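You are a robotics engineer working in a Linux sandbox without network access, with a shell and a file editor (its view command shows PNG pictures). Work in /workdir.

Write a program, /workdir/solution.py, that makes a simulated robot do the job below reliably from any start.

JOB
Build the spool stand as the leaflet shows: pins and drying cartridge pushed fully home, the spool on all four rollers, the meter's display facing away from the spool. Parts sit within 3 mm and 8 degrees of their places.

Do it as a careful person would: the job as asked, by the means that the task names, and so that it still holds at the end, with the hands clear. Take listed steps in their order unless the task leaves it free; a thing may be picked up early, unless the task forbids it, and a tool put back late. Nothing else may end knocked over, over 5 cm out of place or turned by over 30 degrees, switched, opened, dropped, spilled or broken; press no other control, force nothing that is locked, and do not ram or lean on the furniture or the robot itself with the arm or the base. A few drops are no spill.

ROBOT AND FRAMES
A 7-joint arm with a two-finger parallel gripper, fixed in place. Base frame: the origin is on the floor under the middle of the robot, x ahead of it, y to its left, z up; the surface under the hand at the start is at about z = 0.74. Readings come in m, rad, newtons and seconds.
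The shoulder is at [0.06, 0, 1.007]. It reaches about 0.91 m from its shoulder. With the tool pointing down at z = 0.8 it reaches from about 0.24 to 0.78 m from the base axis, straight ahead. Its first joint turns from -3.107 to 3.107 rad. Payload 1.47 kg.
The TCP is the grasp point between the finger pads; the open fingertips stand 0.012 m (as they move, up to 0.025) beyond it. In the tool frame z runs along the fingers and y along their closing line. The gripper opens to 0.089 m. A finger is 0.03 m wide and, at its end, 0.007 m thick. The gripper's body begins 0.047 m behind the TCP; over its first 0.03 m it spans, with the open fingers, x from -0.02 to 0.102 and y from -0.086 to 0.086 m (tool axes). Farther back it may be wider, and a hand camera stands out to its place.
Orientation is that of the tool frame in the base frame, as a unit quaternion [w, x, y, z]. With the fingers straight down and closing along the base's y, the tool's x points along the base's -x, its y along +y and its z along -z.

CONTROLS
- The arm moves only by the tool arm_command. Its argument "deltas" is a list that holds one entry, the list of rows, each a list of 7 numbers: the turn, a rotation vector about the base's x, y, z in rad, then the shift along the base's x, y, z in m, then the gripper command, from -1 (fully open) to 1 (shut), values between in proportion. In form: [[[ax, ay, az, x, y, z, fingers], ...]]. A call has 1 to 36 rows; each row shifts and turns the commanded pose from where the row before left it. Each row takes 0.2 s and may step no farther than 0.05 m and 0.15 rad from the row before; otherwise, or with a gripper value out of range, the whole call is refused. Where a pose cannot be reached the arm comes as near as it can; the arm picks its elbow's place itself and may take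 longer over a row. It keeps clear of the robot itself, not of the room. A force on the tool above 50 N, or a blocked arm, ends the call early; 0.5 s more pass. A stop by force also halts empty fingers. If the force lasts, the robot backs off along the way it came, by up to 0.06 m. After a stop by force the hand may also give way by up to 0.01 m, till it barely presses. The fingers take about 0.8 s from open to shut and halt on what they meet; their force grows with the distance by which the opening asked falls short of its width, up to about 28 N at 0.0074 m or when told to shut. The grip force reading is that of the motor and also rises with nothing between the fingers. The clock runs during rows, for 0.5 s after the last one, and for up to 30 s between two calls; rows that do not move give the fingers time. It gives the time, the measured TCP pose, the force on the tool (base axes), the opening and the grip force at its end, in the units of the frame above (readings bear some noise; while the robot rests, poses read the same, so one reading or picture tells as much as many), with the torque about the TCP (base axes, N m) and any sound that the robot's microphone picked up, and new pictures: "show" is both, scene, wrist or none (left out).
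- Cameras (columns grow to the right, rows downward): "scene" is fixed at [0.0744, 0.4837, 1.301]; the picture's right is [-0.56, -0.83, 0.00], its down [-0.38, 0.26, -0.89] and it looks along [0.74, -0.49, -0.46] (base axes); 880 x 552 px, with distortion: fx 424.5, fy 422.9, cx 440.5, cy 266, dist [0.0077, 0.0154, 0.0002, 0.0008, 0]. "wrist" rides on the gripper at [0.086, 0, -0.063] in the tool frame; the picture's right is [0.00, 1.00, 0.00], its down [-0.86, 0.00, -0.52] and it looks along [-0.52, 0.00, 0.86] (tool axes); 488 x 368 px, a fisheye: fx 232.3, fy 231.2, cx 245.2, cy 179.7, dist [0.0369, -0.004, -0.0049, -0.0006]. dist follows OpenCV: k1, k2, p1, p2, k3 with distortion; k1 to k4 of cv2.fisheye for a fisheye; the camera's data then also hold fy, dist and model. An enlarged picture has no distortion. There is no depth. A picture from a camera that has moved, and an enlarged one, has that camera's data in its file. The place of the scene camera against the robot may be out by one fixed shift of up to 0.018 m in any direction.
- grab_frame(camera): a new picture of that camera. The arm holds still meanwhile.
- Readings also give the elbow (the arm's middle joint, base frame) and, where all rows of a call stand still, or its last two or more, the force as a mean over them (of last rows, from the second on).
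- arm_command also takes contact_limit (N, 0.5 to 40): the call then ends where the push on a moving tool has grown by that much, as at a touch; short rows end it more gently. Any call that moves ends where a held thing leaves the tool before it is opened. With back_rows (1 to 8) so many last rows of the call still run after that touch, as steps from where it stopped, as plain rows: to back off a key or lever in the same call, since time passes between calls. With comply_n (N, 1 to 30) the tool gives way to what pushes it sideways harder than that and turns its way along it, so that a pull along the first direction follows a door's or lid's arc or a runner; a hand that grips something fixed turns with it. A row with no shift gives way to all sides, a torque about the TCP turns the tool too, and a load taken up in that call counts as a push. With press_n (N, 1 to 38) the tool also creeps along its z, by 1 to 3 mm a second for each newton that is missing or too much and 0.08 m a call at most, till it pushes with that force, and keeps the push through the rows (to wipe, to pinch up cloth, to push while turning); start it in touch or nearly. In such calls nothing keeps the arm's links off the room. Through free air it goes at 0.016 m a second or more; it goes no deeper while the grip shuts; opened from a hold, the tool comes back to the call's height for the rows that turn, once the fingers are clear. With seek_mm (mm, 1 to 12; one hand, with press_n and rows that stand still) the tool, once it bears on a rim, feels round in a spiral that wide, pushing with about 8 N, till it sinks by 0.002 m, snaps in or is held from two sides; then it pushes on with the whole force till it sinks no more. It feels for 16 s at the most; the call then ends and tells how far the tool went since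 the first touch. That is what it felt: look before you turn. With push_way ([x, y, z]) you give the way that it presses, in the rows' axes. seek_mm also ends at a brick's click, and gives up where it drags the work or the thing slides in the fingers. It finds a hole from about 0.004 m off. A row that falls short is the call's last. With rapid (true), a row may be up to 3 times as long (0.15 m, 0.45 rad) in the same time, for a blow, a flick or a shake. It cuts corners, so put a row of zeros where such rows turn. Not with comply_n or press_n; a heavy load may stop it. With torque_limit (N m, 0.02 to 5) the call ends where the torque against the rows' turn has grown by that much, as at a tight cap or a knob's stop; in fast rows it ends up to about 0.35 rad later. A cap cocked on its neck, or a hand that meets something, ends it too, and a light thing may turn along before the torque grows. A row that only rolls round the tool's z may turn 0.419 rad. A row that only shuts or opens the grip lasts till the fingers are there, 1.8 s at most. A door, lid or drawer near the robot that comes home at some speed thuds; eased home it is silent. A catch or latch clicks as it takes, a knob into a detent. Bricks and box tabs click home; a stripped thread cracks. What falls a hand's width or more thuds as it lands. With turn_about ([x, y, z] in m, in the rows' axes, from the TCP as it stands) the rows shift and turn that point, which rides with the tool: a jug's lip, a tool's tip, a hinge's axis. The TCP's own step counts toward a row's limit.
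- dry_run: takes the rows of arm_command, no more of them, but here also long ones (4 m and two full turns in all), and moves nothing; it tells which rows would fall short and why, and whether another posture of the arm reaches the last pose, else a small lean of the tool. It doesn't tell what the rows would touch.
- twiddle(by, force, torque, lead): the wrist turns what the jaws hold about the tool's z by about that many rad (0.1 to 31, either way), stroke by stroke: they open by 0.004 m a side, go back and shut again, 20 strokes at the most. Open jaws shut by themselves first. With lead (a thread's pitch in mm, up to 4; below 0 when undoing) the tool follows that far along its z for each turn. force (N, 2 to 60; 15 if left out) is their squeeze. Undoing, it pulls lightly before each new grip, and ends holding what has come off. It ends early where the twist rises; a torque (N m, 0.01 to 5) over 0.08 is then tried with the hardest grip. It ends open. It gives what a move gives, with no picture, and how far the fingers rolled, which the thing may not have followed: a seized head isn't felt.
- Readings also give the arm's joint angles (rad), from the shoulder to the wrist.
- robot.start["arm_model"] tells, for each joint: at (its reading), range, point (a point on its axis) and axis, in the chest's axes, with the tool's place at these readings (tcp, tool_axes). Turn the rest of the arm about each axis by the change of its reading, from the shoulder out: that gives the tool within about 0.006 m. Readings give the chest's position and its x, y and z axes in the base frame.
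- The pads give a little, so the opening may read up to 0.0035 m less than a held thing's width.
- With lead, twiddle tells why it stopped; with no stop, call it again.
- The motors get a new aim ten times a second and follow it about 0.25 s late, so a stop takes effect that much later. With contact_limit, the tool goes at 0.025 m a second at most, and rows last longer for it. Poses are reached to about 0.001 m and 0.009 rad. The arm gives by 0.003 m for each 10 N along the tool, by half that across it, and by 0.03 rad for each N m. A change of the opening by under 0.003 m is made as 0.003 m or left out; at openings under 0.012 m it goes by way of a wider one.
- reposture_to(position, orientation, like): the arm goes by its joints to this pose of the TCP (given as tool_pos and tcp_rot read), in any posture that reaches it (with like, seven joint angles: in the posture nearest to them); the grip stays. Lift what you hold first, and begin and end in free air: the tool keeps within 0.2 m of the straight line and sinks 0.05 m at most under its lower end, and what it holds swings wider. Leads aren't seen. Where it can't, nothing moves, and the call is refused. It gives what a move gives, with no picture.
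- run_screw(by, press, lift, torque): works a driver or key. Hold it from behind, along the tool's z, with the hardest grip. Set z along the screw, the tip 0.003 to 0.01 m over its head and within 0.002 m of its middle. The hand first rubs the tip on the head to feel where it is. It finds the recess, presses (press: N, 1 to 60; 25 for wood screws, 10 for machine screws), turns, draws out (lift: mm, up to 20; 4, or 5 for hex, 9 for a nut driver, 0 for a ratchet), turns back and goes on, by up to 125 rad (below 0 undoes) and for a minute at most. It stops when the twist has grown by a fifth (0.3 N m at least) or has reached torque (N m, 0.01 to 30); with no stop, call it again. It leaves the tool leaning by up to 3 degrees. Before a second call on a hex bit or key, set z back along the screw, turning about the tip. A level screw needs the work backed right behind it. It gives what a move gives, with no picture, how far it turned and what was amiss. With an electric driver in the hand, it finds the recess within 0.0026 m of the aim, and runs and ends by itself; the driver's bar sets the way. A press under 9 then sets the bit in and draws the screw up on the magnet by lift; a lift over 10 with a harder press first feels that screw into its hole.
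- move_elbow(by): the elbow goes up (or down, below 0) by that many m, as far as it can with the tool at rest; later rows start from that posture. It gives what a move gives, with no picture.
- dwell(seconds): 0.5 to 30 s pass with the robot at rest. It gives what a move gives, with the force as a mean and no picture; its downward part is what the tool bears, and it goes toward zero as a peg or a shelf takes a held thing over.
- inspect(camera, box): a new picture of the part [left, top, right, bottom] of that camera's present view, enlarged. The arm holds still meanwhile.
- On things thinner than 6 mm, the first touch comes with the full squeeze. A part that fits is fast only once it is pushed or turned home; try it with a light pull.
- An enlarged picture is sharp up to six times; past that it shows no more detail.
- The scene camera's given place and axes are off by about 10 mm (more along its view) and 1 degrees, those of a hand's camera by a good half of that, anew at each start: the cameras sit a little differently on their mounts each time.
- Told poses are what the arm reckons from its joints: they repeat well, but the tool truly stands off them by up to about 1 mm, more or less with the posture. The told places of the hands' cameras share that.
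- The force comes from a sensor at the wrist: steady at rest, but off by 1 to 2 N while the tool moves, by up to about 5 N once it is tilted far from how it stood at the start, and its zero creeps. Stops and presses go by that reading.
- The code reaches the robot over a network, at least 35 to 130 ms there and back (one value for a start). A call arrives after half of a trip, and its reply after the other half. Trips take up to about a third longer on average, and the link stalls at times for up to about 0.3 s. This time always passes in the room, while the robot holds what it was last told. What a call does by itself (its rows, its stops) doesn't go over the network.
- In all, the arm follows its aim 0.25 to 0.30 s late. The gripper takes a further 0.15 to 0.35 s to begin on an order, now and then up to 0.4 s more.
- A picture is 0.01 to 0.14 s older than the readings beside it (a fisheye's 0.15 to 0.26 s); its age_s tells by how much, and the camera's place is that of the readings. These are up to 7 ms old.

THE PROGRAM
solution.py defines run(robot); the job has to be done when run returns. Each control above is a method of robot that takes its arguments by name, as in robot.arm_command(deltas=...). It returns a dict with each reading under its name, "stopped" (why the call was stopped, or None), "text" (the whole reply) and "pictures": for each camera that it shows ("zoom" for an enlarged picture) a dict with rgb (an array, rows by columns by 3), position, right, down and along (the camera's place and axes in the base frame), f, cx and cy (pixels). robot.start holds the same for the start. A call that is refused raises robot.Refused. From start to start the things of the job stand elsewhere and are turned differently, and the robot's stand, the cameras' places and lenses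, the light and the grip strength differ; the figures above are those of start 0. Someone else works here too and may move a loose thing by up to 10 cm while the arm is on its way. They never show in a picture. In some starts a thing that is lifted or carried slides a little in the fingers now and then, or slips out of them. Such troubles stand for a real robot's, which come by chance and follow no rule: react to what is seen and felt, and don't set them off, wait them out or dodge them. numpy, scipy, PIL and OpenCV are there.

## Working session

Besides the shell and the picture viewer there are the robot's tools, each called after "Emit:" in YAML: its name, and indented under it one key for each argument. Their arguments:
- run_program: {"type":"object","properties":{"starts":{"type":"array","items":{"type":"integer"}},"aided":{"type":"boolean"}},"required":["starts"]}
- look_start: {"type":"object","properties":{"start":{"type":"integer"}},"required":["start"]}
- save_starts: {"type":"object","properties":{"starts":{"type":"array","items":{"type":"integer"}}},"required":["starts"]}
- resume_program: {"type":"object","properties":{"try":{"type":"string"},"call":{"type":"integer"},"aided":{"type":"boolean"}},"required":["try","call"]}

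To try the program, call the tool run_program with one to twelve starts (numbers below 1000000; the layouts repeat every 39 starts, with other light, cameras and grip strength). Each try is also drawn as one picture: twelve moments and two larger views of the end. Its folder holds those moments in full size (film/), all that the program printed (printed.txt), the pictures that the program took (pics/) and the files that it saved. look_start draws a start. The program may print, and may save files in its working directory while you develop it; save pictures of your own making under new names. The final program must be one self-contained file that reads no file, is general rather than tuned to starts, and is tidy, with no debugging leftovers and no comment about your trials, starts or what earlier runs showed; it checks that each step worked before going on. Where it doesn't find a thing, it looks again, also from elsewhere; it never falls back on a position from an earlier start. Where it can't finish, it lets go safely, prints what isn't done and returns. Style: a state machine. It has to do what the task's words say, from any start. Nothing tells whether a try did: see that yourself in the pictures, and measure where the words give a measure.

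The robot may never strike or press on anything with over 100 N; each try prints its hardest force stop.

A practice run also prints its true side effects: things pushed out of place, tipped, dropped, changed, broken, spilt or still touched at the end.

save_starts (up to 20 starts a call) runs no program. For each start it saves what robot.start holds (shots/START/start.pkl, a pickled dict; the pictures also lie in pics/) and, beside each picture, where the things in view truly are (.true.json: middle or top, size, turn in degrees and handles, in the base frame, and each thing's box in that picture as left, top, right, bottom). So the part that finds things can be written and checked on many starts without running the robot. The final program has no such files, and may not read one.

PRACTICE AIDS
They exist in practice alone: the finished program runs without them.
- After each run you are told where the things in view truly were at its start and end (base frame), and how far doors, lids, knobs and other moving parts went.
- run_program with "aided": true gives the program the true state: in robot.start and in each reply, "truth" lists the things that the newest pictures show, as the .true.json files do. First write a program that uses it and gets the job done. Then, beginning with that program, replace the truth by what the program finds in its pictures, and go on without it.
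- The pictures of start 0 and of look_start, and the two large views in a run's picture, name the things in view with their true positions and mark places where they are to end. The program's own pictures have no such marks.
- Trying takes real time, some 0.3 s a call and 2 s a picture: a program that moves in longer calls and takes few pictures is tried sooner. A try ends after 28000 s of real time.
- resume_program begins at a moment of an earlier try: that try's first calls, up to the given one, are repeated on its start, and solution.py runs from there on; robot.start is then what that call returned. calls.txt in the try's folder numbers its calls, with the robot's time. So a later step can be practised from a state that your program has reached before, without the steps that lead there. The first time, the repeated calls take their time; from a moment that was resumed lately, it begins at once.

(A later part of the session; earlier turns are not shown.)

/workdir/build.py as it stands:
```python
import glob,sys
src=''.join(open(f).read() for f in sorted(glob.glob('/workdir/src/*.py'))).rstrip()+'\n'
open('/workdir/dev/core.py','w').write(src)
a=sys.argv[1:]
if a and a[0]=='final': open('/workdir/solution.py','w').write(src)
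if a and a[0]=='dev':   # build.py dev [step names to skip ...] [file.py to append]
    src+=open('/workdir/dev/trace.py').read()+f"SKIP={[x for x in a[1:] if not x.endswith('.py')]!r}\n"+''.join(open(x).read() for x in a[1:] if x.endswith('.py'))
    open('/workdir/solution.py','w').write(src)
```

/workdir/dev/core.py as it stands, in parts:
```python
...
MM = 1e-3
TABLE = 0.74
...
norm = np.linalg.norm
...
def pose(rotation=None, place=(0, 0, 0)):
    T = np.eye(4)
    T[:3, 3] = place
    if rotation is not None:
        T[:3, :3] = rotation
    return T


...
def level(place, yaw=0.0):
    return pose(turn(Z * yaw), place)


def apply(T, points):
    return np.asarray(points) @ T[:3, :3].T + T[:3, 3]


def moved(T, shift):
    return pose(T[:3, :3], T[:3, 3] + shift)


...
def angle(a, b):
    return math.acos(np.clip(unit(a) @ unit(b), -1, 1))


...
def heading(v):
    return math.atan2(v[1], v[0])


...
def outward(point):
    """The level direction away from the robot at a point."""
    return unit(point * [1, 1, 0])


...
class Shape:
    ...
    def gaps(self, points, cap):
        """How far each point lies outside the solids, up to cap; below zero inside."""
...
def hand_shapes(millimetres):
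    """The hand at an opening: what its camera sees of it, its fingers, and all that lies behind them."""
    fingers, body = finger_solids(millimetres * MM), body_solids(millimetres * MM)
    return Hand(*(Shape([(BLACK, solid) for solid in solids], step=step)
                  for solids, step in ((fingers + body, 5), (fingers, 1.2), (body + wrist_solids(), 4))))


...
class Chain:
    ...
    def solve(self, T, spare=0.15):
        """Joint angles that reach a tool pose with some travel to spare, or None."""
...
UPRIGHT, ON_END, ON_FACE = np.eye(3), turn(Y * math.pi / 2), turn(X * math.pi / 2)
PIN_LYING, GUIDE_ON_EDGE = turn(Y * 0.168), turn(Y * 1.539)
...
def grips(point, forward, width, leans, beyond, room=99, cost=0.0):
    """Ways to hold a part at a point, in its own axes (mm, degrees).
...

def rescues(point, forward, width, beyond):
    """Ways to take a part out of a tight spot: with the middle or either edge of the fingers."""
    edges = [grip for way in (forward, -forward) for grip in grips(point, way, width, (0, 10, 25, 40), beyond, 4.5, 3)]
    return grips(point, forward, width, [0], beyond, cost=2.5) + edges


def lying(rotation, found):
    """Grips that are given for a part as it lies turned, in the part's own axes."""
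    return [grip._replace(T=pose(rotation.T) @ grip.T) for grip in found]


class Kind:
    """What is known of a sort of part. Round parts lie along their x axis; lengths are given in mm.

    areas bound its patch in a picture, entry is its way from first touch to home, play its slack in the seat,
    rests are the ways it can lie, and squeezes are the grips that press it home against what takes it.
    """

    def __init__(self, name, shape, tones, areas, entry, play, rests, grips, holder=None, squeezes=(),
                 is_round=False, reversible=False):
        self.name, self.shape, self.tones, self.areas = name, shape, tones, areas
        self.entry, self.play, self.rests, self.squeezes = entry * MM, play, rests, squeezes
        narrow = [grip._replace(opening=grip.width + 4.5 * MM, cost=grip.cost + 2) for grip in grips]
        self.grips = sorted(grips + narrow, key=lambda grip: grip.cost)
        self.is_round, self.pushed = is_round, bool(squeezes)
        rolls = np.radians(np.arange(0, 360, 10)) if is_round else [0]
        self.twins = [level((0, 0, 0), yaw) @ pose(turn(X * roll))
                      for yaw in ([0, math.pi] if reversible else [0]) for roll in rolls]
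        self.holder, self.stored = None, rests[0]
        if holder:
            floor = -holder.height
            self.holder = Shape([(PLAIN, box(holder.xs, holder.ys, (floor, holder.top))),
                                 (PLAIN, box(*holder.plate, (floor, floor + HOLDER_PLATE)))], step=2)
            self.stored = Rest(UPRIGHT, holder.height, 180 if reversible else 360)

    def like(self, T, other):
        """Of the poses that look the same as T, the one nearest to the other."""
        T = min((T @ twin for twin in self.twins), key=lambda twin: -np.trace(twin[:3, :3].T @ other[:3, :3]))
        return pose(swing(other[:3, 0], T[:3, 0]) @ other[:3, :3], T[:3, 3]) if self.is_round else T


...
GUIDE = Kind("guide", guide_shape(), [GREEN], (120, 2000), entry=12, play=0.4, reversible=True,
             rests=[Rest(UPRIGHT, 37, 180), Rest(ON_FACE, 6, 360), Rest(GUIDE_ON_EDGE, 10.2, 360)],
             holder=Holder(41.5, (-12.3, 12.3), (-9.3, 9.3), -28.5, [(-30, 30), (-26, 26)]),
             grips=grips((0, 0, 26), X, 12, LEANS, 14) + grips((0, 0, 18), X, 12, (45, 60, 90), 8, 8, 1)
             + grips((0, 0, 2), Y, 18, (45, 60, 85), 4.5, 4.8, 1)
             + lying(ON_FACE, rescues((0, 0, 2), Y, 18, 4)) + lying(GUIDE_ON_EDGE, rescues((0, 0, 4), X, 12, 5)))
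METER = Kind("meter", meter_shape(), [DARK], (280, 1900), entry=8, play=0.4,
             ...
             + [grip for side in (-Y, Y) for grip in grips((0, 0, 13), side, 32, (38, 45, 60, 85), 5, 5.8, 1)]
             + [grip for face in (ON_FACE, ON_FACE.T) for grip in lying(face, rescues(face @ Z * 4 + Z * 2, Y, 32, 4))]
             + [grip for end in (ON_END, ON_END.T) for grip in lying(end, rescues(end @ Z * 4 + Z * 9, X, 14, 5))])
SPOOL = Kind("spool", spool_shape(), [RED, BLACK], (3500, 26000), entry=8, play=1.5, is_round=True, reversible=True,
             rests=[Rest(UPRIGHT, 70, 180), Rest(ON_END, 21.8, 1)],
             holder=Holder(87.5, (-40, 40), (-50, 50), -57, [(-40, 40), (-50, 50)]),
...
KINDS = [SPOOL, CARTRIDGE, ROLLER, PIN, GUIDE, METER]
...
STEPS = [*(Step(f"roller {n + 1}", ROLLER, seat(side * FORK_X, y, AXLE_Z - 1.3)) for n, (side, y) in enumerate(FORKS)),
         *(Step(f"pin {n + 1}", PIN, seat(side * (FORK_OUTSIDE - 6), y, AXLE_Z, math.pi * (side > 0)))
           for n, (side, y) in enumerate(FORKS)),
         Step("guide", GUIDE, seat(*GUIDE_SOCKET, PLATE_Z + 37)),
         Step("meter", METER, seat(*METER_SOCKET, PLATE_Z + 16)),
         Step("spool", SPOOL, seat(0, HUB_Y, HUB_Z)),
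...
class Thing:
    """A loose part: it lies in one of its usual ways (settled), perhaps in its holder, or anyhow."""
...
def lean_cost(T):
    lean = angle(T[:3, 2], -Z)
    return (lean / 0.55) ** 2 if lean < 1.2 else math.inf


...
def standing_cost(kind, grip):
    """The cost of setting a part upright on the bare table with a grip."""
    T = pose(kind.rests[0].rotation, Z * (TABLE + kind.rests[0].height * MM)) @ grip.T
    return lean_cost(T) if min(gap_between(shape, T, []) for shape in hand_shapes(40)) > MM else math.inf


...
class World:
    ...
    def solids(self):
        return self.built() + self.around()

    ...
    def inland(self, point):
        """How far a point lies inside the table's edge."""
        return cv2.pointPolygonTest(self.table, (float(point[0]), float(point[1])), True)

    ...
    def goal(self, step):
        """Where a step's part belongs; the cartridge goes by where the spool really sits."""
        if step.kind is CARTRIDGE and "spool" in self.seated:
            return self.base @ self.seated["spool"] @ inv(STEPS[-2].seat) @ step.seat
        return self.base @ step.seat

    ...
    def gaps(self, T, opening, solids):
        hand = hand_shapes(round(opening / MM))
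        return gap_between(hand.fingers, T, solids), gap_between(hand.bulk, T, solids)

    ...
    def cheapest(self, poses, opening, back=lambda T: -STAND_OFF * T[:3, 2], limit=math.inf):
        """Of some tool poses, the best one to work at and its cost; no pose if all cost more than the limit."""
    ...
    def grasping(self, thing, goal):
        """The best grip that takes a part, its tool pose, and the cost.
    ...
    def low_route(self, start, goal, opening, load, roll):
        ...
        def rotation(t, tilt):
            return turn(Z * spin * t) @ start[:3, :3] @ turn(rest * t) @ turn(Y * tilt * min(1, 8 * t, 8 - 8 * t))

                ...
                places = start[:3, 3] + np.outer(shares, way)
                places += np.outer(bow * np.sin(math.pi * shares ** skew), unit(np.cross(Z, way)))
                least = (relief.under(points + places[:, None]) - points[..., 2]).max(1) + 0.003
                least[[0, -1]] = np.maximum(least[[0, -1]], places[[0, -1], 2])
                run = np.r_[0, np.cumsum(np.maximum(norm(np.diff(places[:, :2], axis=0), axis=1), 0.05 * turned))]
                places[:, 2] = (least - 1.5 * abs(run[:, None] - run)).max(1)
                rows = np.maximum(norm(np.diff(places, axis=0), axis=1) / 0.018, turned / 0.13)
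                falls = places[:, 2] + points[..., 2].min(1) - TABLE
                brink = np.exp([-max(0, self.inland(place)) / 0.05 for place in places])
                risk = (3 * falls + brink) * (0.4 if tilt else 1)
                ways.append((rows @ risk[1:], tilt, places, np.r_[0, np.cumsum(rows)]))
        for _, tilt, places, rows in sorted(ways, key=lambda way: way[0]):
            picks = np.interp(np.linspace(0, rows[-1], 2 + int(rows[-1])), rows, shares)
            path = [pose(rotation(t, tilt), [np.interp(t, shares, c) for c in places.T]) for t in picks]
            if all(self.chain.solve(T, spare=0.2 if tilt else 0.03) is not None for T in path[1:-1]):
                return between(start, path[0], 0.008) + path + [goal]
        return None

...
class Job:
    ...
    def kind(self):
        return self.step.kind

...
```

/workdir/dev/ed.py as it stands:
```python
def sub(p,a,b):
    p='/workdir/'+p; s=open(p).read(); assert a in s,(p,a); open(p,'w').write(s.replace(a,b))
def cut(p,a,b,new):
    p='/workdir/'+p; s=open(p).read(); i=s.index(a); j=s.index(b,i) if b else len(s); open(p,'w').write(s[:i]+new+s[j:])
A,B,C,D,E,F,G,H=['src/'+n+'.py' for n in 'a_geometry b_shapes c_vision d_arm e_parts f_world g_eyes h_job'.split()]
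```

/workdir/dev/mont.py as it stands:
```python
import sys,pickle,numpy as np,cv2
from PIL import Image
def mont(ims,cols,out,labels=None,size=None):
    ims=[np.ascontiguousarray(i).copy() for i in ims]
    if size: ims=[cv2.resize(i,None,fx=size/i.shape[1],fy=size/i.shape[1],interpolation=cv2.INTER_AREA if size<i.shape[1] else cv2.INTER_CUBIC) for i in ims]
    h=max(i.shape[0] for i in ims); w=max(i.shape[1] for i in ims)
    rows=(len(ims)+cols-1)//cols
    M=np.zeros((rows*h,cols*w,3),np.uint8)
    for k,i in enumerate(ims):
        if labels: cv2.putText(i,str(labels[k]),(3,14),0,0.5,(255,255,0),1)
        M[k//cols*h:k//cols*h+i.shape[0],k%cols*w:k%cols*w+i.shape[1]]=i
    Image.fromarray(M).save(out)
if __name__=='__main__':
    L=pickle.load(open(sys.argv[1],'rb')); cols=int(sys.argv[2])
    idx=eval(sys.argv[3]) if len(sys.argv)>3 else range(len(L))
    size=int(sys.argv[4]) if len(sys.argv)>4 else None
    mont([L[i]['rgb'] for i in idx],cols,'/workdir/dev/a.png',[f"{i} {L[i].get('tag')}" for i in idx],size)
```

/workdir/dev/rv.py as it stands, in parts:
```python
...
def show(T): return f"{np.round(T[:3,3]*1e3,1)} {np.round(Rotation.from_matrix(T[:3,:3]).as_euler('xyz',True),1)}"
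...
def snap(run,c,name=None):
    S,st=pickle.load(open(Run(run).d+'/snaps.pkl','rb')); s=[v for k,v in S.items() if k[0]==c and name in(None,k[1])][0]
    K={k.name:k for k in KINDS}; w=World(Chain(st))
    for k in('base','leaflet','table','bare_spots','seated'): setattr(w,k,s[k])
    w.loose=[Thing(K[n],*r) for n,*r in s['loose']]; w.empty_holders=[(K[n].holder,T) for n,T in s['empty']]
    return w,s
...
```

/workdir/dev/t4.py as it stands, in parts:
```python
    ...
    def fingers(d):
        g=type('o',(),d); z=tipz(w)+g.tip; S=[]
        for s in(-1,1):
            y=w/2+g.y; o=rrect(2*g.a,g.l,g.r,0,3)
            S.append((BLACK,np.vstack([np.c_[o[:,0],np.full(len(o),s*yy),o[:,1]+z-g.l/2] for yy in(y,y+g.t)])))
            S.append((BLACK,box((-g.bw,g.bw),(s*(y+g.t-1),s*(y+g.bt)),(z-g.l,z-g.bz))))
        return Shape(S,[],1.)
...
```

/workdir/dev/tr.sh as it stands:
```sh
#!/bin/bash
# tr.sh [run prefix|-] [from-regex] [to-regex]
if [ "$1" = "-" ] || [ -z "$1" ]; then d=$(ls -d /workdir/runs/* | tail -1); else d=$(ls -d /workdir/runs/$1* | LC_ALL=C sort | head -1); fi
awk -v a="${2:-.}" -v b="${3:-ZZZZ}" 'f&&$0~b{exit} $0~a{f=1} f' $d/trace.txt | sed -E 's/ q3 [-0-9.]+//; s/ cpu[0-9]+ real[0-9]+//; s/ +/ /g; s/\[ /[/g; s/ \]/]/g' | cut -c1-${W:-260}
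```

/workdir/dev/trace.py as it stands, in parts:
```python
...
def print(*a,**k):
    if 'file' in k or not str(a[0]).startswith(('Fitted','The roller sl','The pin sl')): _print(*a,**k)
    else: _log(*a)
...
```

View /workdir/dev/a.png

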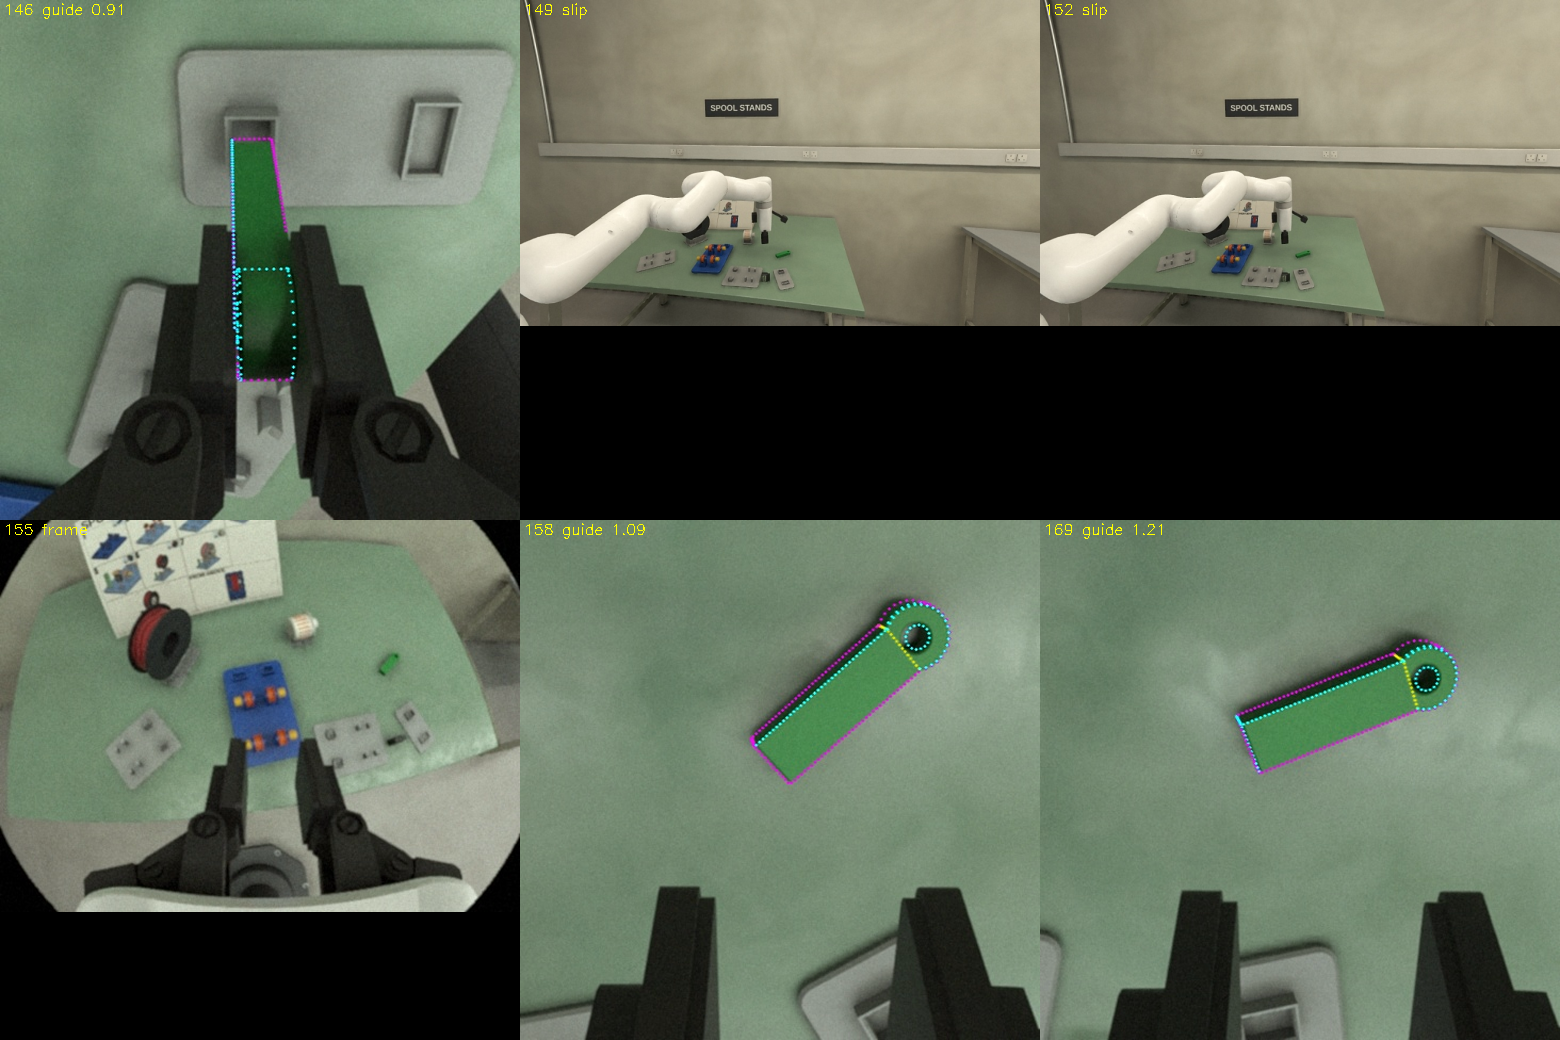

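```bash
cd /workdir/dev && cat > t83.py <<'EOF'
from rv import *
w,s=snap('049_start426',301,'choose'); t=[t for t in w.loose if t.kind is GUIDE][0]; print(show(t.T)); kind=GUIDE
print(w.grasping(t,w.goal(STEPS[8]))[2])
up=kind.like(t.T, level((0, 0, 0), heading(t.T[:3, 0])))
for n,g in enumerate(kind.grips):
    for tw in kind.twins:
        T=up@tw@g.T
        if lean_cost(T)<1e9 and g.cost<4:
            low=apply(T,hand_shapes(round(g.opening/MM)).fingers.hull)[:,2].min()-TABLE
            print(n,g.cost,round(g.width*1e3),'lean %.0f out %.2f low %.1f'%(np.degrees(angle(T[:3,2],-Z)),T[:3,2]@outward(T[:3,3]),low*1e3),[w.chain.solve(x,spare=.05) is not None for x in (moved(T,-.05*T[:3,2]+Z*.03),moved(T,-.05*T[:3,2]),T)],np.round(np.array(w.gaps(T,g.opening,w.solids()))*1e3,1),'stand %.1f'%standing_cost(kind,g))
EOF
python3 t83.py
```

```text
[792.3 218.1 746.1] [90.   0.  79.9]
inf
14 1 18 lean 45 out -0.64 low 2.6 [False, False, False] [ 2.6 -6.3] stand 2.0
15 1 18 lean 45 out -0.64 low 2.6 [False, False, False] [ 2.6 12.4] stand 2.0
16 1 18 lean 30 out -0.45 low 2.3 [False, False, False] [ 2.3 16.2] stand 3.6
17 1 18 lean 30 out -0.45 low 2.3 [False, False, False] [ 2.3 16.2] stand inf
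18 1 18 lean 5 out -0.08 low 1.5 [False, False, False] [ 1.5 20. ] stand inf
19 1 18 lean 5 out -0.08 low 1.5 [False, False, False] [ 1.5 20. ] stand inf
28 2.5 18 lean 0 out -0.00 low 4.0 [False, False, False] [ 4. 20.] stand inf
29 2.5 18 lean 0 out -0.00 low 4.0 [False, False, False] [ 4. 20.] stand inf
32 3 18 lean 0 out -0.00 low 4.0 [False, False, False] [ 4. 20.] stand inf
33 3 18 lean 0 out -0.00 low 4.0 [False, False, False] [ 4. 20.] stand inf
34 3 18 lean 10 out -0.16 low -0.3 [False, False, False] [-0.3 20. ] stand inf
35 3 18 lean 10 out -0.16 low -0.3 [False, False, False] [-0.3 20. ] stand inf
36 3 18 lean 25 out -0.38 low -6.8 [False, False, False] [-6.8 14.3] stand inf
37 3 18 lean 25 out -0.38 low -6.8 [False, False, False] [-6.8 14.3] stand 4.3
38 3 18 lean 40 out -0.58 low -12.0 [False, False, False] [-12.    9.1] stand 2.5
39 3 18 lean 40 out -0.58 low -12.0 [False, False, False] [-12.  -10.8] stand 2.5
40 3 18 lean 0 out -0.00 low 4.0 [False, False, False] [ 4. 20.] stand inf
41 3 18 lean 0 out -0.00 low 4.0 [False, False, False] [ 4. 20.] stand inf
42 3 18 lean 10 out 0.16 low -0.3 [True, True, True] [-0.3 20. ] stand inf
43 3 18 lean 10 out 0.16 low -0.3 [True, True, True] [-0.3 20. ] stand inf
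44 3 18 lean 25 out 0.38 low -6.8 [True, True, True] [-6.8 12.2] stand inf
45 3 18 lean 25 out 0.38 low -6.8 [True, True, True] [-6.8 12.2] stand inf
46 3 18 lean 40 out 0.58 low -12.0 [True, True, True] [-12.   9.] stand inf
47 3 18 lean 40 out 0.58 low -12.0 [True, True, True] [-12.  -10.8] stand inf
70 3 18 lean 45 out -0.64 low 2.4 [False, False, False] [ 2.4 -6.3] stand 2.0
71 3 18 lean 45 out -0.64 low 2.4 [False, False, False] [ 2.4 12.1] stand 2.0
72 3 18 lean 30 out -0.45 low 2.1 [False, False, False] [ 2.1 16. ] stand 3.6
73 3 18 lean 30 out -0.45 low 2.1 [False, False, False] [ 2.1 16. ] stand inf
74 3 18 lean 5 out -0.08 low 1.2 [False, False, False] [ 1.2 20. ] stand inf
75 3 18 lean 5 out -0.08 low 1.2 [False, False, False] [ 1.2 20. ] stand inf
```

```bash
cd /workdir/dev && cat > t84.py <<'EOF'
"""coverage of grips for parts lying on bare table, by radius and yaw"""
from rv import *
import time
w,s=snap('049_start426',301,'choose'); w.loose=[]; w.empty_holders=[]; w.leaflet=None; w.seated={}; w.base=level((.1,.5,TABLE))
def can(t):
    kind=t.kind; up=kind.like(t.T, level((0, 0, 0), heading(t.T[:3, 0])))
    return any(w.cheapest([up@tw@g.T for tw in kind.twins],g.opening)[0] is not None for g in kind.grips)
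for kind in KINDS:
  if sys.argv[1:] and kind.name not in sys.argv[1:]: continue
  for n,rest in enumerate(kind.rests):
    t0=time.time(); out=[]
    for r in (.27,.32,.6,.76,.8,.84,.88):
        yaws=np.radians(np.arange(0,360,30)) if rest.period>1 else [0]
        ok=[can(Thing(kind,level((r,0,TABLE+rest.height*MM),y)@pose(rest.rotation),True)) for y in yaws]
        out.append('%.2f:%s'%(r,''.join('x' if o else '.' for o in ok)))
    print(kind.name,n,len(kind.grips),*out,'%.0fs'%(time.time()-t0),flush=True)
EOF
(python3 t84.py spool cartridge roller guide > o1.txt & python3 t84.py pin meter > o2.txt; wait; cat o1.txt o2.txt)
```

```text
spool 0 4 0.27:xxxxxxxxxxxx 0.32:xxxxxxxxxxxx 0.60:xxxxxxxxxxxx 0.76:.xxxxx.xxxxx 0.80:.xxxxx.xxxxx 0.84:.xxxxx.xxxxx 0.88:..xxx...xxx. 3s
spool 1 4 0.27:. 0.32:. 0.60:. 0.76:. 0.80:. 0.84:. 0.88:. 0s
cartridge 0 28 0.27:.xxxxxxxxxxx 0.32:xxxxxxxxxxxx 0.60:xxxxxxxxxxxx 0.76:xxxxxxxxxxxx 0.80:xxxxxx.xxxxx 0.84:xxxxx...xxxx 0.88:xxxxx...xxxx 2s
cartridge 1 28 0.27:x 0.32:x 0.60:x 0.76:x 0.80:x 0.84:x 0.88:x 1s
roller 0 144 0.27:xxxxxxxxxxxx 0.32:xxxxxxxxxxxx 0.60:xxxxxxxxxxxx 0.76:xxxxxxxxxxxx 0.80:xxxxxxxxxxxx 0.84:xxxxxxxxxxxx 0.88:xxxxxxxxxxxx 3s
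roller 1 144 0.27:x 0.32:x 0.60:x 0.76:x 0.80:x 0.84:x 0.88:x 2s
guide 0 112 0.27:xxxxxxxxxxxx 0.32:xxxxxxxxxxxx 0.60:xxxxxxxxxxxx 0.76:xxxxxxxxxxxx 0.80:xxx.xxxxx.xx 0.84:xxx.xxxxx.xx 0.88:xxx.xxxxx.xx 2s
guide 1 112 0.27:xxxxxxxx...x 0.32:xxxxxxxxxxxx 0.60:xxxxxxxxxxxx 0.76:xxxxxxxxxxxx 0.80:.......xxxxx 0.84:.......xxxxx 0.88:........xxx. 1s
guide 2 112 0.27:xxxxxxxxxxxx 0.32:xxxxxxxxxxxx 0.60:xxxxxxxxxxxx 0.76:xxxxxxxxxxxx 0.80:xxx.xxxxx.xx 0.84:....xxxxx... 0.88:.....xxx.... 1s
pin 0 164 0.27:xxxxxxxxxxxx 0.32:xxxxxxxxxxxx 0.60:xxxxxxxxxxxx 0.76:xxxxxxxxxxxx 0.80:xxxxxx.xxxxx 0.84:.xxxxx.xxxxx 0.88:.xxxxx.xxxxx 5s
pin 1 164 0.27:xxxxxxxxxxxx 0.32:xxxxxxxxxxxx 0.60:xxxxxxxxxxxx 0.76:xxxxxxxxxxxx 0.80:xxxxxxxxxxxx 0.84:.xxxx...xxxx 0.88:..xxx...xxx. 6s
pin 2 164 0.27:x 0.32:x 0.60:x 0.76:x 0.80:x 0.84:x 0.88:x 3s
meter 0 256 0.27:xxxxxxxxxxxx 0.32:xxxxxxxxxxxx 0.60:xxxxxxxxxxxx 0.76:xxxxxxxxxxxx 0.80:xxxxxxxxxxxx 0.84:xxxxxxxxxxxx 0.88:xxxxxxxxxxxx 1s
meter 1 256 0.27:xxxxxxxxxxxx 0.32:xxxxxxxxxxxx 0.60:xxxxxxxxxxxx 0.76:xxxxxxxxxxxx 0.80:.xxxxx.xxxxx 0.84:.......xxxxx 0.88:........xxx. 2s
meter 2 256 0.27:xxxxxxxxxxxx 0.32:xxxxxxxxxxxx 0.60:xxxxxxxxxxxx 0.76:xxxxxxxxxxxx 0.80:xxx.xxxxx.xx 0.84:xxx.xxxxx.xx 0.88:xx...xxx...x 2s
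meter 3 256 0.27:xxxxxxxxxxxx 0.32:xxxxxxxxxxxx 0.60:xxxxxxxxxxxx 0.76:.xx.xx.xx.xx 0.80:xxx.xxxxx.xx 0.84:xxx.xxxxx.xx 0.88:xxx.xxxxx.xx 2s
```

```bash
cd /workdir && cat > dev/e1.py <<'EOF'
from ed import *
cut(E,'def rescues(','class Kind:','''def lying(rotation, found):
    """Grips that are given for a part as it lies turned, in the part's own axes."""
    return [grip._replace(T=pose(rotation.T) @ grip.T) for grip in found]


def rescues(point, forward, width, beyond, cost=3.0):
    """Ways to take a part out of a tight spot or from far off: with the fingers' middle, edge or lowest corner."""
    found = grips(point, forward, width, [0], beyond, cost=cost - 0.5)
    for way in (forward, -forward):
        upset = np.array([-Z, np.cross(way, Z), -way])
        found += grips(point, way, width, (0, 10, 25, 40), beyond, 4.5, cost)
        found += lying(upset, grips(upset @ point, X, width, (70, 50), beyond, beyond + 1.5, cost + 0.2))
    return found


''')
sub(E,'''             + lying(ON_FACE, rescues((0, 0, 2), Y, 18, 4)) + lying(GUIDE_ON_EDGE, rescues((0, 0, 4), X, 12, 5)))''',
'''             + lying(ON_FACE, rescues((0, 0, 2), Y, 18, 4) + rescues((0, 0, 2), X, 74, 4, 6))
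             + lying(GUIDE_ON_EDGE, rescues((0, 0, 4), X, 12, 5) + rescues((0, 0, 2), Y, 74, 5, 6)))''')
sub(E,'''             + [grip for face in (ON_FACE, ON_FACE.T) for grip in lying(face, rescues(face @ Z * 4 + Z * 2, Y, 32, 4))]
             + [grip for end in (ON_END, ON_END.T) for grip in lying(end, rescues(end @ Z * 4 + Z * 9, X, 14, 5))])''',
'''             + [grip for face in (ON_FACE, ON_FACE.T)
                for grip in lying(face, rescues(face @ Z * 4 + Z * 2, Y, 32, 4) + rescues(Z * 2, X, 32, 4, 6))]
             + [grip for end in (ON_END, ON_END.T)
                for grip in lying(end, rescues(end @ Z * 4 + Z * 9, X, 14, 5) + rescues(Z * 7, Y, 32, 5, 6))])''')
sub(F,'''                brink = np.exp([-max(0, self.inland(place)) / 0.05 for place in places])
''','''                room = [min(self.inland(place), 0.8 - norm((place - self.chain.shoulder)[:2])) for place in places]
                brink = np.exp(-np.maximum(room, 0) / 0.05)
''')
EOF
PYTHONPATH=dev python3 dev/e1.py && python3 build.py && cd dev && (python3 t84.py guide roller > o1.txt & python3 t84.py pin meter > o2.txt; wait; cat o1.txt o2.txt); cd ..; grep -h "slipped" runs/0[34]*/printed.txt runs/0[34]*/trace.txt | sort | uniq -c; for r in 036 042 047 048 049; do grep -h "^== lost" runs/$r*/trace.txt | awk '{print $3}'; done | sort | uniq -c
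```

```text
roller 0 192 0.27:xxxxxxxxxxxx 0.32:xxxxxxxxxxxx 0.60:xxxxxxxxxxxx 0.76:xxxxxxxxxxxx 0.80:xxxxxxxxxxxx 0.84:xxxxxxxxxxxx 0.88:xxxxxxxxxxxx 3s
roller 1 192 0.27:x 0.32:x 0.60:x 0.76:x 0.80:x 0.84:x 0.88:x 2s
guide 0 248 0.27:xxxxxxxxxxxx 0.32:xxxxxxxxxxxx 0.60:xxxxxxxxxxxx 0.76:xxxxxxxxxxxx 0.80:xxx.xxxxx.xx 0.84:xxx.xxxxx.xx 0.88:xxx.xxxxx.xx 2s
guide 1 248 0.27:xxxxxxxxxxxx 0.32:xxxxxxxxxxxx 0.60:xxxxxxxxxxxx 0.76:xxxxxxxxxxxx 0.80:xxxxxxxxxxxx 0.84:xxxxxxxxxxxx 0.88:.xx.xx.xxxxx 2s
guide 2 248 0.27:xxxxxxxxxxxx 0.32:xxxxxxxxxxxx 0.60:xxxxxxxxxxxx 0.76:xxxxxxxxxxxx 0.80:xxxxxxxxxxxx 0.84:xxxxxxxxxxxx 0.88:.xx.xxxxx.xx 2s
pin 0 228 0.27:xxxxxxxxxxxx 0.32:xxxxxxxxxxxx 0.60:xxxxxxxxxxxx 0.76:xxxxxxxxxxxx 0.80:xxxxxxxxxxxx 0.84:xxxxxxxxxxxx 0.88:.xxxxxxxxxxx 5s
pin 1 228 0.27:xxxxxxxxxxxx 0.32:xxxxxxxxxxxx 0.60:xxxxxxxxxxxx 0.76:xxxxxxxxxxxx 0.80:xxxxxxxxxxxx 0.84:xxxxxxxxxxxx 0.88:xxxxxx.xxxxx 5s
pin 2 228 0.27:x 0.32:x 0.60:x 0.76:x 0.80:x 0.84:x 0.88:x 3s
meter 0 528 0.27:xxxxxxxxxxxx 0.32:xxxxxxxxxxxx 0.60:xxxxxxxxxxxx 0.76:xxxxxxxxxxxx 0.80:xxxxxxxxxxxx 0.84:xxxxxxxxxxxx 0.88:xxxxxxxxxxxx 1s
meter 1 528 0.27:xxxxxxxxxxxx 0.32:xxxxxxxxxxxx 0.60:xxxxxxxxxxxx 0.76:xxxxxxxxxxxx 0.80:xxxxxxxxxxxx 0.84:xxxxxxxxxxxx 0.88:.xx.xx.xxxxx 2s
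meter 2 528 0.27:xxxxxxxxxxxx 0.32:xxxxxxxxxxxx 0.60:xxxxxxxxxxxx 0.76:xxxxxxxxxxxx 0.80:xxxxxxxxxxxx 0.84:xxxxxxxxxxxx 0.88:xxxxxxxxxxxx 2s
meter 3 528 0.27:xxxxxxxxxxxx 0.32:xxxxxxxxxxxx 0.60:xxxxxxxxxxxx 0.76:.xx.xx.xx.xx 0.80:xxx.xxxxx.xx 0.84:xxx.xxxxx.xx 0.88:xxx.xxxxx.xx 2s
      5 The cartridge slipped out of the fingers.
      7 The guide slipped out of the fingers.
      8 The meter slipped out of the fingers.
     16 The pin slipped out of the fingers.
     34 The roller slipped out of the fingers.
      3 The spool slipped out of the fingers.
      2 cartridge
      1 guide
      1 meter
      2 roller
```

```bash
cd /workdir && W=165 dev/tr.sh 049_start423 "== align cartridge" "== review" | grep -v "sight_base\|leaflet\|settled" | cut -c1-140 | head -120
```

```text
== align cartridge c375 held [-37.2 -0.1 23.7] [-149.9 -7.1 179.4]
 #211 sight_held cartridge [426.5 443.8 853.4] [30. 0.3 21.9] d [0.3 0. -0.3 -1.9 4.9 3.5] m0.66 s0.83 c0.37 seen0.62 = 1.02
 #213 sight_fitted spool [485.7 467.3 854.9] [0. 0.2 -158.6] d [0.1 0.3 0.3 1. -2.6 -3.4] m0.55 s0.85 c0.89 seen0.15 = 1.30
 c378 t778 2 [396.3 432.7 873.6] e [0.8 0.1 -0.4] 9 F [0.2, 0.8, -0.7] w23.7/18 q7 -2.4 
 #214 sight_held cartridge [434. 447.1 854.8] [30. -0.3 22.] d [0.1 -0. -0.1 -0.6 1.4 1.] m0.82 s0.81 c0.55 seen0.62 = 1.09
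 #216 sight_fitted spool [485.9 467.3 854.8] [0. 0.1 -158.5] d [0.2 0.4 0.2 1. -2.4 -1.3] m0.78 s0.89 c0.88 seen0.23 = 1.33
== slide_in cartridge c379 held [-37.4 -0.2 24.1] [-149.9 -7.5 179.2]
 c380 t780 2 [399.5 433.8 873.2] e [1. 0.3 -0.7] 8 F [0.0, 1.1, -0.9] w23.7/18 q7 -2.4 
 c381 t781 4 [409.7 438.1 873.6] e [1.2 0.7 -0.3] 8 F [0.0, 0.8, -0.8] w23.7/18 q7 -2.4 
 #218 sight_fitted spool [486.8 467.5 854.7] [0. 0.4 -158.3] d [1. 0.8 0.2 2.7 -6.8 2.3] m0.97 s0.91 c0.85 seen0.29 = 1.34
 #219 sight_held cartridge [447.4 452.5 854.7] [30. -0.2 22.] d [0. 0. -0. -0.5 1.3 0.2] m0.88 s0.86 c0.34 seen0.54 = 1.03
 c383 t783 6 [424.1 443.6 874.1] e [0.2 0.3 0.5] 10 F [-2.0, 0.2, 0.8] w23.7/17 q7 -2.4 
 #221 sight_fitted spool [487.1 466.4 858.6] [0. 0.4 -158.7] d [1.2 -0.3 4. 2.4 -6.2 -5.6] m0.76 s0.37 c0.30 seen0.41 = 0.52
 #222 sight_held cartridge [462.1 458.2 855.9] [30. -1.2 22.1] d [0.1 0. 0.2 2.3 -5.6 -0.1] m0.69 s0.87 c0.16 seen0.53 = 0.95
 c385 t785 5 [426.9 444.9 874.1] e [-0.2 0.3 0.5] 6 F [-1.4, 0.6, 0.2] w23.7/18 q7 -2.4 STOP
 #224 sight_fitted spool [487.4 464.5 857.1] [0. 0.4 -159.2] d [2.4 -1.7 2.6 2.4 -6. -15.2] m0.67 s0.37 c0.50 seen0.44 = 0.62
 #225 sight_held cartridge [465. 459.4 855.8] [29.9 -1.2 22.] d [0.1 0. 0.1 1.7 -4.1 -0.1] m0.68 s0.91 c0.13 seen0.53 = 0.97
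== release cartridge c386 held [-37.7 -0.2 23.9] [-149.9 -7. 179.2]
 c387 t787 1 [426.8 444.8 874.1] e [-0.3 0.2 0.5] 5 F [0.2, 0.9, -0.2] w36.1/0 q7 -2.4 
 c388 t788 5 [420.6 442.3 923.3] e [-0.1 0.2 0.2] 5 F [0.5, 0.9, 0.0] w36.1/0 q7 -2.4 
== check cartridge c388
 #227 sight_fitted spool [486.7 467.4 854.3] [0. -0.7 -158.5] d [0.7 0.6 -0.3 -4.2 10.7 -2.4] m1.15 s0.83 c0.93 seen0.41 = 1.30
 #228 sight_fitted cartridge [458.2 456.5 853.] [-0. -6.3 21.6] d [2.3 1.2 0.5 -10.3 26.3 1.4] m0.78 s0.86 c0.22 seen0.79 = 0.97
== press_home cartridge c389
 c390 t791 1 [420.5 442.3 923.1] e [-0.2 0.2 0.] 5 F [0.3, 0.9, -0.2] w82.3/0 q7 -2.4 
 c391 t795 16 [476.2 463.3 966.8] e [0.4 0.2 0.3] 5 F [0.4, 0.6, -0.3] w82.3/0 q7 -1.0 
 c392 t797 2 [476.1 463.6 941.4] e [0.3 0.5 -0.1] 5 F [0.4, 0.8, 0.0] w82.3/0 q7 -1.0 
 c393 t800 12 [475.3 462.7 891.] e [0.1 -0.1 -0.5] 5 F [0.3, 0.9, -0.2] w82.3/0 q7 -1.0 
 c394 t801 2 [476.1 463.9 896.2] e [-0.1 0.7 0.3] 5 F [0.1, 0.6, -0.2] w82.3/0 q7 -1.0 
 c395 t802 1 [476.2 463.8 896.2] e [0. 0.6 0.3] 5 F [0.1, 1.0, -0.2] w69.2/0 q7 -1.0 
 c396 t803 2 [477.8 464.3 897.3] e [0.2 0.6 0.6] 8 F [-0.3, 0.9, 0.7] w69.7/1 q7 -1.0 
 c397 t804 1 [477.8 464. 897.8] e [0.2 0.3 1.1] 8 F [-0.2, 0.6, 1.7] w66.7/0 q7 -1.0 
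 c398 t805 2 [478.7 464.1 898.] e [-0.3 -0.2 0.7] 8 F [-0.6, 0.5, 1.0] w66.7/1 q7 -1.0 
 c399 t807 1 [478.7 464.5 898.5] e [-0.3 0.2 1.2] 10 F [-0.4, 0.0, 2.1] w63.9/1 q7 -1.0 
 c400 t808 2 [480. 465. 898.5] e [-0.3 0.2 0.6] 13 F [-1.3, 0.1, 2.6] w64.4/2 q7 -1.0 
 c401 t809 1 [480.4 464.6 899.3] e [0.1 -0.2 1.4] 5 F [-0.7, -0.4, 2.5] w60.7/1 q7 -1.0 
 c402 t810 2 [481.7 465.5 899.4] e [0. 0.1 0.9] 9 F [-1.2, -0.7, 2.9] w60.7/2 q7 -1.0 
 c403 t811 1 [481.2 465.2 899.7] e [-0.5 -0.2 1.2] 11 F [-0.9, -0.1, 3.2] w58.9/2 q7 -1.0 
 c404 t812 2 [482.7 466. 900.3] e [-0.4 0.1 1.3] 9 F [-1.4, -0.2, 3.1] w58.9/2 q7 -1.0 
 c405 t813 1 [483.5 465.6 901.4] e [0.4 -0.3 2.4] 9 F [-0.9, -0.5, 4.1] w55.7/2 q7 -1.0 
 c406 t814 2 [484.3 466.6 902.] e [-0.2 0.1 2.6] 4 F [-1.5, -0.9, 4.1] w55.2/2 q7 -1.0 
 c407 t816 1 [484.6 466.8 902.3] e [0.1 0.3 2.9] 5 F [-1.1, -0.5, 4.7] w52.0/2 q7 -1.0 
 c408 t817 2 [485.3 467.6 902.1] e [-0.4 0.6 2.3] 6 F [-1.7, -0.7, 4.7] w52.0/2 q7 -1.0 
 c409 t818 1 [486.7 467.5 902.3] e [1. 0.5 2.5] 3 F [0.1, -0.2, 4.7] w43.9/27 q7 -1.0 
 c410 t819 2 [486.4 467.2 902.3] e [1.5 0.5 2.5] 4 F [0.6, 1.2, 4.4] w43.9/27 q7 -1.0 
 c411 t821 1 [486.5 467.1 902.2] e [1.6 0.4 2.4] 4 F [0.1, 0.7, 0.0] w50.8/0 q7 -1.0 
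 c412 t822 5 [485.5 467.4 949.7] e [0.1 0.5 -0.1] 6 F [0.3, 0.6, -0.2] w50.8/0 q7 -1.0 
== check cartridge c412
 #230 sight_fitted spool [485.8 467.2 854.5] [0. -0. -158.3] d [-0. 2.1 -0.3 -0.2 0.5 4.1] m1.30 s0.83 c0.71 seen0.82 = 1.19
 #231 sight_fitted cartridge [464.2 458.4 853.6] [-0. 0.2 21.6] d [0.1 -0.1 0.1 -1. 2.6 -2.4] m1.00 s0.92 c0.40 seen0.47 = 1.12
== press_home cartridge c413
 c414 t825 1 [485.7 467.2 949.6] e [0.3 0.3 -0.2] 6 F [0.3, 0.6, -0.2] w68.8/0 q7 -1.0 
 c415 t826 3 [478.8 463.8 974.7] e [-0.1 -0.6 -0.1] 3 F [0.2, 0.5, -0.3] w68.8/0 q7 -1.0 
 c416 t828 2 [479.4 464.5 945.8] e [0.5 0.1 0.2] 3 F [0.4, 0.6, -0.2] w68.8/0 q7 -1.0 
 c417 t831 12 [479. 464.6 895.9] e [0.2 0.2 0.3] 3 F [0.5, 0.9, 0.0] w68.8/0 q7 -1.0 
 c418 t832 2 [480.2 464.9 898.] e [0.4 0.1 -0.3] 3 F [0.1, 0.6, 0.0] w68.8/0 q7 -1.0 
 c419 t833 1 [480. 464.8 898.2] e [0.2 -0. -0.1] 3 F [-0.3, 0.2, 0.2] w59.1/1 q7 -1.0 
 c420 t834 2 [481.2 465.2 899.] e [0. -0.1 0.2] 2 F [-0.6, 0.0, -0.5] w58.9/0 q7 -1.0 
 c421 t835 1 [481.2 465.3 899.7] e [0. -0. 0.9] 2 F [0.1, 0.5, 0.8] w56.8/1 q7 -1.0 
 c422 t836 2 [482.4 465.8 899.7] e [-0.2 -0.1 0.4] 2 F [-0.9, 0.0, 0.2] w56.4/1 q7 -1.0 
 c423 t838 1 [482.9 466.5 900.] e [0.3 0.6 0.7] 2 F [0.8, -0.2, 0.9] w54.1/2 q7 -1.0 
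 c424 t839 2 [483.5 466.8 900.1] e [-0.5 0.4 0.3] 6 F [-1.0, -0.6, 0.5] w54.1/1 q7 -1.0 
 c425 t840 1 [484. 467.1 900.4] e [0. 0.7 0.6] 2 F [0.8, 1.0, 0.0] w52.0/5 q7 -1.0 
 c426 t840 2 [484.7 467.1 900.3] e [0.3 0.5 0.4] 4 F [0.1, 0.7, 0.5] w51.3/3 q7 -1.0 
 c427 t846 1 [485. 467.2 900.6] e [0.6 0.6 0.7] 5 F [0.4, 0.9, 2.5] w46.7/27 q7 -1.0 
 c428 t847 2 [483.9 466.7 900.7] e [0.2 0.4 0.8] 8 F [1.4, 1.6, 2.0] w46.7/27 q7 -1.0 
 c429 t849 1 [484.1 466.5 899.9] e [0.4 0.2 0.] 6 F [0.3, 0.5, -0.2] w53.6/0 q7 -1.0 
 c430 t850 5 [483.8 466.7 949.5] e [0.1 0.4 -0.4] 6 F [0.4, 0.6, -0.2] w53.6/0 q7 -1.0 
== check cartridge c430
 #233 sight_fitted spool [485.2 466.7 854.3] [0. 0.1 -157.9] d [-0.9 1.7 -0.4 0.9 -2.3 8.4] m1.37 s0.87 c0.70 seen0.84 = 1.23
 #234 sight_fitted cartridge [472.8 461.5 853.4] [-0. -0.1 22.1] d [3.7 1.3 0. -0.3 0.7 0.2] m0.32 s0.50 c0.32 seen0.16 = 0.66
 c432 t854 10 [441. 476.3 992.9] e [0.2 0.8 0.5] 4 F [0.3, 0.5, -0.4] w53.6/0 q7 -1.8 
 #237 sight_fitted spool [485.3 466.4 853.7] [0. -0.4 -158.1] d [0.1 0. -1. -2.3 5.8 7.4] m1.33 s0.76 c0.76 seen0.62 = 1.14
 #238 sight_fitted cartridge [473.4 461.1 853.6] [-0. -1.6 22.5] d [-0.2 -0.5 0.2 -6.2 15.6 9.7] m0.47 s0.49 c0.26 seen0.70 = 0.62
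== survey cartridge c433
 c434 t861 22 [143.5 514.8 1093.2] e [0.3 0.4 -0.7] 3 F [-0.4, 0.7, -0.4] w53.6/0 q7 -0.4 
 c436 t863 2 [142.9 513.7 1094.3] e [-0.3 -0.7 0.5] 4 F [-0.4, 0.7, -0.3] w53.6/0 q7 0.0 
 c438 t866 10 [372.4 382.5 1093.6] e [0.2 -0.3 -0.2] 3 F [-0.4, 0.7, -0.4] w53.6/0 q7 0.0 
 c440 t869 10 [510. 157. 1093.4] e [-0.2 -0.5 -0.4] 6 F [-0.4, 0.7, -0.1] w53.6/0 q7 0.0 
 #239 find_base base [478.8 490.1 740.6] [0. -0. -158.7] d [29.8 -14.1 0.6 -0.2 0. -3.6] m0.97 s0.60 c0.74 seen1.00 = 0.97
 c442 t875 21 [690.2 426.1 1094.3] e [-0.7 -0.5 0.5] 4 F [0.1, 0.5, -0.2] w53.6/0 q7 -1.5 
 c443 t884 6 [724.3 447.4 910.7] e [-0.6 -0.2 -0.1] 4 F [0.1, 0.5, 0.0] w53.6/0 q7 -1.4 
 #243 identify cartridge [836.3 451.5 767.7] [-0.4 6.2 116.3] d [-1. -0. -0. 3.5 -6. -64.1] m0.29 s0.18 c0.55 seen1.00 = 0.46
 c445 t896 34 [769.3 365.5 911.6] e [-0.1 -0.3 0.8] 6 F [0.0, 0.6, -0.1] w53.6/0 q7 1.3 
 c447 t898 2 [769.1 365.6 910.5] e [-0.3 -0.2 -0.3] 9 F [0.1, 0.7, 0.0] w53.6/0 q7 1.4 
 #244 identify cartridge [838.5 449.3 761.6] [0. 0. -39.7] d [2.6 1.3 0. 0. 0. 5.2] m0.23 s0.15 c0.52 seen1.00 = 0.41
== survey cartridge c448
 c449 t924 31 [38.1 532.3 1094.2] e [-0. -0.3 0.4] 3 F [-0.2, 0.1, -0.5] w53.6/0 q7 0.3 
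 c451 t927 10 [273.9 458.5 1094.6] e [0.3 -0. 0.8] 4 F [-0.1, 0.7, -0.5] w53.6/0 q7 0.4 
 c453 t930 10 [450.9 286.3 1094.1] e [0.2 0. 0.3] 6 F [-0.4, 0.5, 0.0] w53.6/0 q7 0.4 
 c455 t933 10 [531.5 53.1 1094.5] e [0.2 0.1 0.7] 4 F [0.3, 0.5, 0.3] w53.6/0 q7 0.5 
 c457 t934 6 [405.4 40.6 1114.1] e [-1.1 0.1 1.1] 5 F [0.4, 0.5, -0.1] w53.6/0 q7 0.3 
 c459 t936 2 [406.7 40.5 1113.4] e [0.2 0. 0.4] 5 F [0.4, 0.3, 0.0] w53.6/0 q7 0.2 
 c461 t939 8 [344.3 219.6 1113.7] e [-0.5 0.5 0.7] 5 F [0.3, 0.3, 0.1] w53.6/0 q7 0.1 
 c463 t941 8 [208.5 351.3 1112.7] e [-0.9 0.5 -0.3] 5 F [0.4, 0.5, -0.2] w53.6/0 q7 0.1 
 c465 t944 8 [28.8 407.5 1112.9] e [-0.4 -0. -0.1] 4 F [0.2, 0.7, -0.5] w53.6/0 q7 -0.0 
 #245 find_base base [475.6 493.1 740.3] [-0. 0. -158.5] d [30.7 -9. 0.3 0.1 -0. 0.9] m0.95 s0.59 c0.76 seen1.00 = 0.97
 c467 t951 21 [638.7 485.1 1112.6] e [-0.1 -0.4 -0.4] 5 F [-0.2, 0.3, -0.2] w53.6/0 q7 -0.7 
 c468 t959 6 [670.2 510.3 928.3] e [-0.4 0.6 0.7] 5 F [-0.1, 0.1, 0.1] w53.6/0 q7 -0.7 
 #254 identify cartridge [757.3 524.3 776.] [0. 0. -130.5] d [0.7 -0.7 -0. 0.1 -0.1 26.9] m0.32 s0.34 c0.41 seen1.00 = 0.54
 c470 t968 19 [708.4 454.7 927.7] e [-0.5 -0.2 0.1] 2 F [0.1, 0.3, -0.2] w53.6/0 q7 0.7 
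 #255 identify cartridge [752.9 527.8 780.3] [0. 0. -130.5] d [-0. 1.1 0.1 0.1 -0.1 25.8] m0.30 s0.22 c0.39 seen1.00 = 0.42
 c472 t983 26 [719.6 446.1 928.] e [-0.3 0.4 0.4] 2 F [-0.1, 0.4, 0.1] w53.6/0 q7 -1.4 
 c473 t984 2 [719.7 446.1 911.1] e [-0.2 0.4 0.3] 3 F [-0.1, 0.2, 0.3] w53.6/0 q7 -1.4 
 #256 identify cartridge [836.1 451.2 767.7] [0. 6.2 116.] d [-0.4 0.5 -0. -0. 0. 0.1] m0.29 s0.20 c0.51 seen1.00 = 0.46
 c475 t997 34 [764. 363.6 911.] e [-0.5 -0.3 0.2] 4 F [0.0, -0.2, 0.5] w53.6/0 q7 1.3 
 c477 t999 2 [764.1 363.8 911.] e [-0.4 -0.1 0.2] 3 F [-0.3, 0.5, 0.2] w53.6/0 q7 1.4 
 #257 identify cartridge [839. 449.9 762.4] [-0. 0. -40.7] d [0.4 0.3 -0.2 0. 0. 57.5] m0.24 s0.14 c0.49 seen1.00 = 0.39
 c479 t1011 16 [714.9 -121.1 931.6] e [-0.4 0. -0.5] 2 F [0.5, 0.5, -0.1] w53.6/0 q7 1.0 
 c481 t1013 2 [716. -121.3 931.9] e [0.7 -0.2 -0.2] 3 F [0.2, 0.3, 0.1] w53.6/0 q7 1.1 
 #258 identify cartridge [685.1 -107.2 776.] [-0. -0. 50.6] d [-0.3 -0.9 -0. 0. -0. -24.4] m0.09 s0.11 c0.21 seen1.00 = 0.22
 c483 t1023 20 [725.8 -34.8 932.6] e [1.1 0. 0.5] 5 F [0.2, 0.3, -0.1] w53.6/0 q7 -1.1 
 #259 identify cartridge [684.5 -100.3 769.7] [-0. -0. 50.4] d [-0.9 -2.1 -0. 0. -0. -27.8] m0.05 s0.06 c0.26 seen1.00 = 0.19
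 c485 t1035 11 [716.8 -68.6 932.2] e [0.5 0.3 0.1] 3 F [0.3, 0.7, -0.2] w53.6/0 q7 0.0 
 #260 identify cartridge [627.7 -84.9 767.7] [0.3 6.1 47.3] d [0.8 -1.3 0. 5. 3.6 56.7] m0.24 s0.26 c0.33 seen1.00 = 0.43
 c487 t1042 11 [682.9 -109.9 931.8] e [0.3 -0.6 -0.3] 4 F [0.4, 0.5, 0.1] w53.6/0 q7 1.1 
 #261 identify cartridge [639.9 -80.7 772.7] [0.1 6.2 68.6] d [-2.6 0.8 0. 0.5 0.9 9.5] m0.08 s0.08 c0.28 seen1.00 = 0.22
 c489 t1056 25 [157.9 454.3 932.2] e [-0.1 -0.1 0.1] 6 F [0.4, 0.4, 0.1] w53.6/0 q7 0.1 
 #262 identify cartridge [136.9 391.3 776.] [-0. -0. 85.6] d [-0.5 -0.1 0. 0. -0. 28.7] m0.22 s0.21 c0.30 seen1.00 = 0.36
 c491 t1064 11 [107.9 440.3 931.7] e [0.7 -0.3 -0.4] 3 F [0.6, 0.6, 0.2] w53.6/0 q7 -1.0 
```

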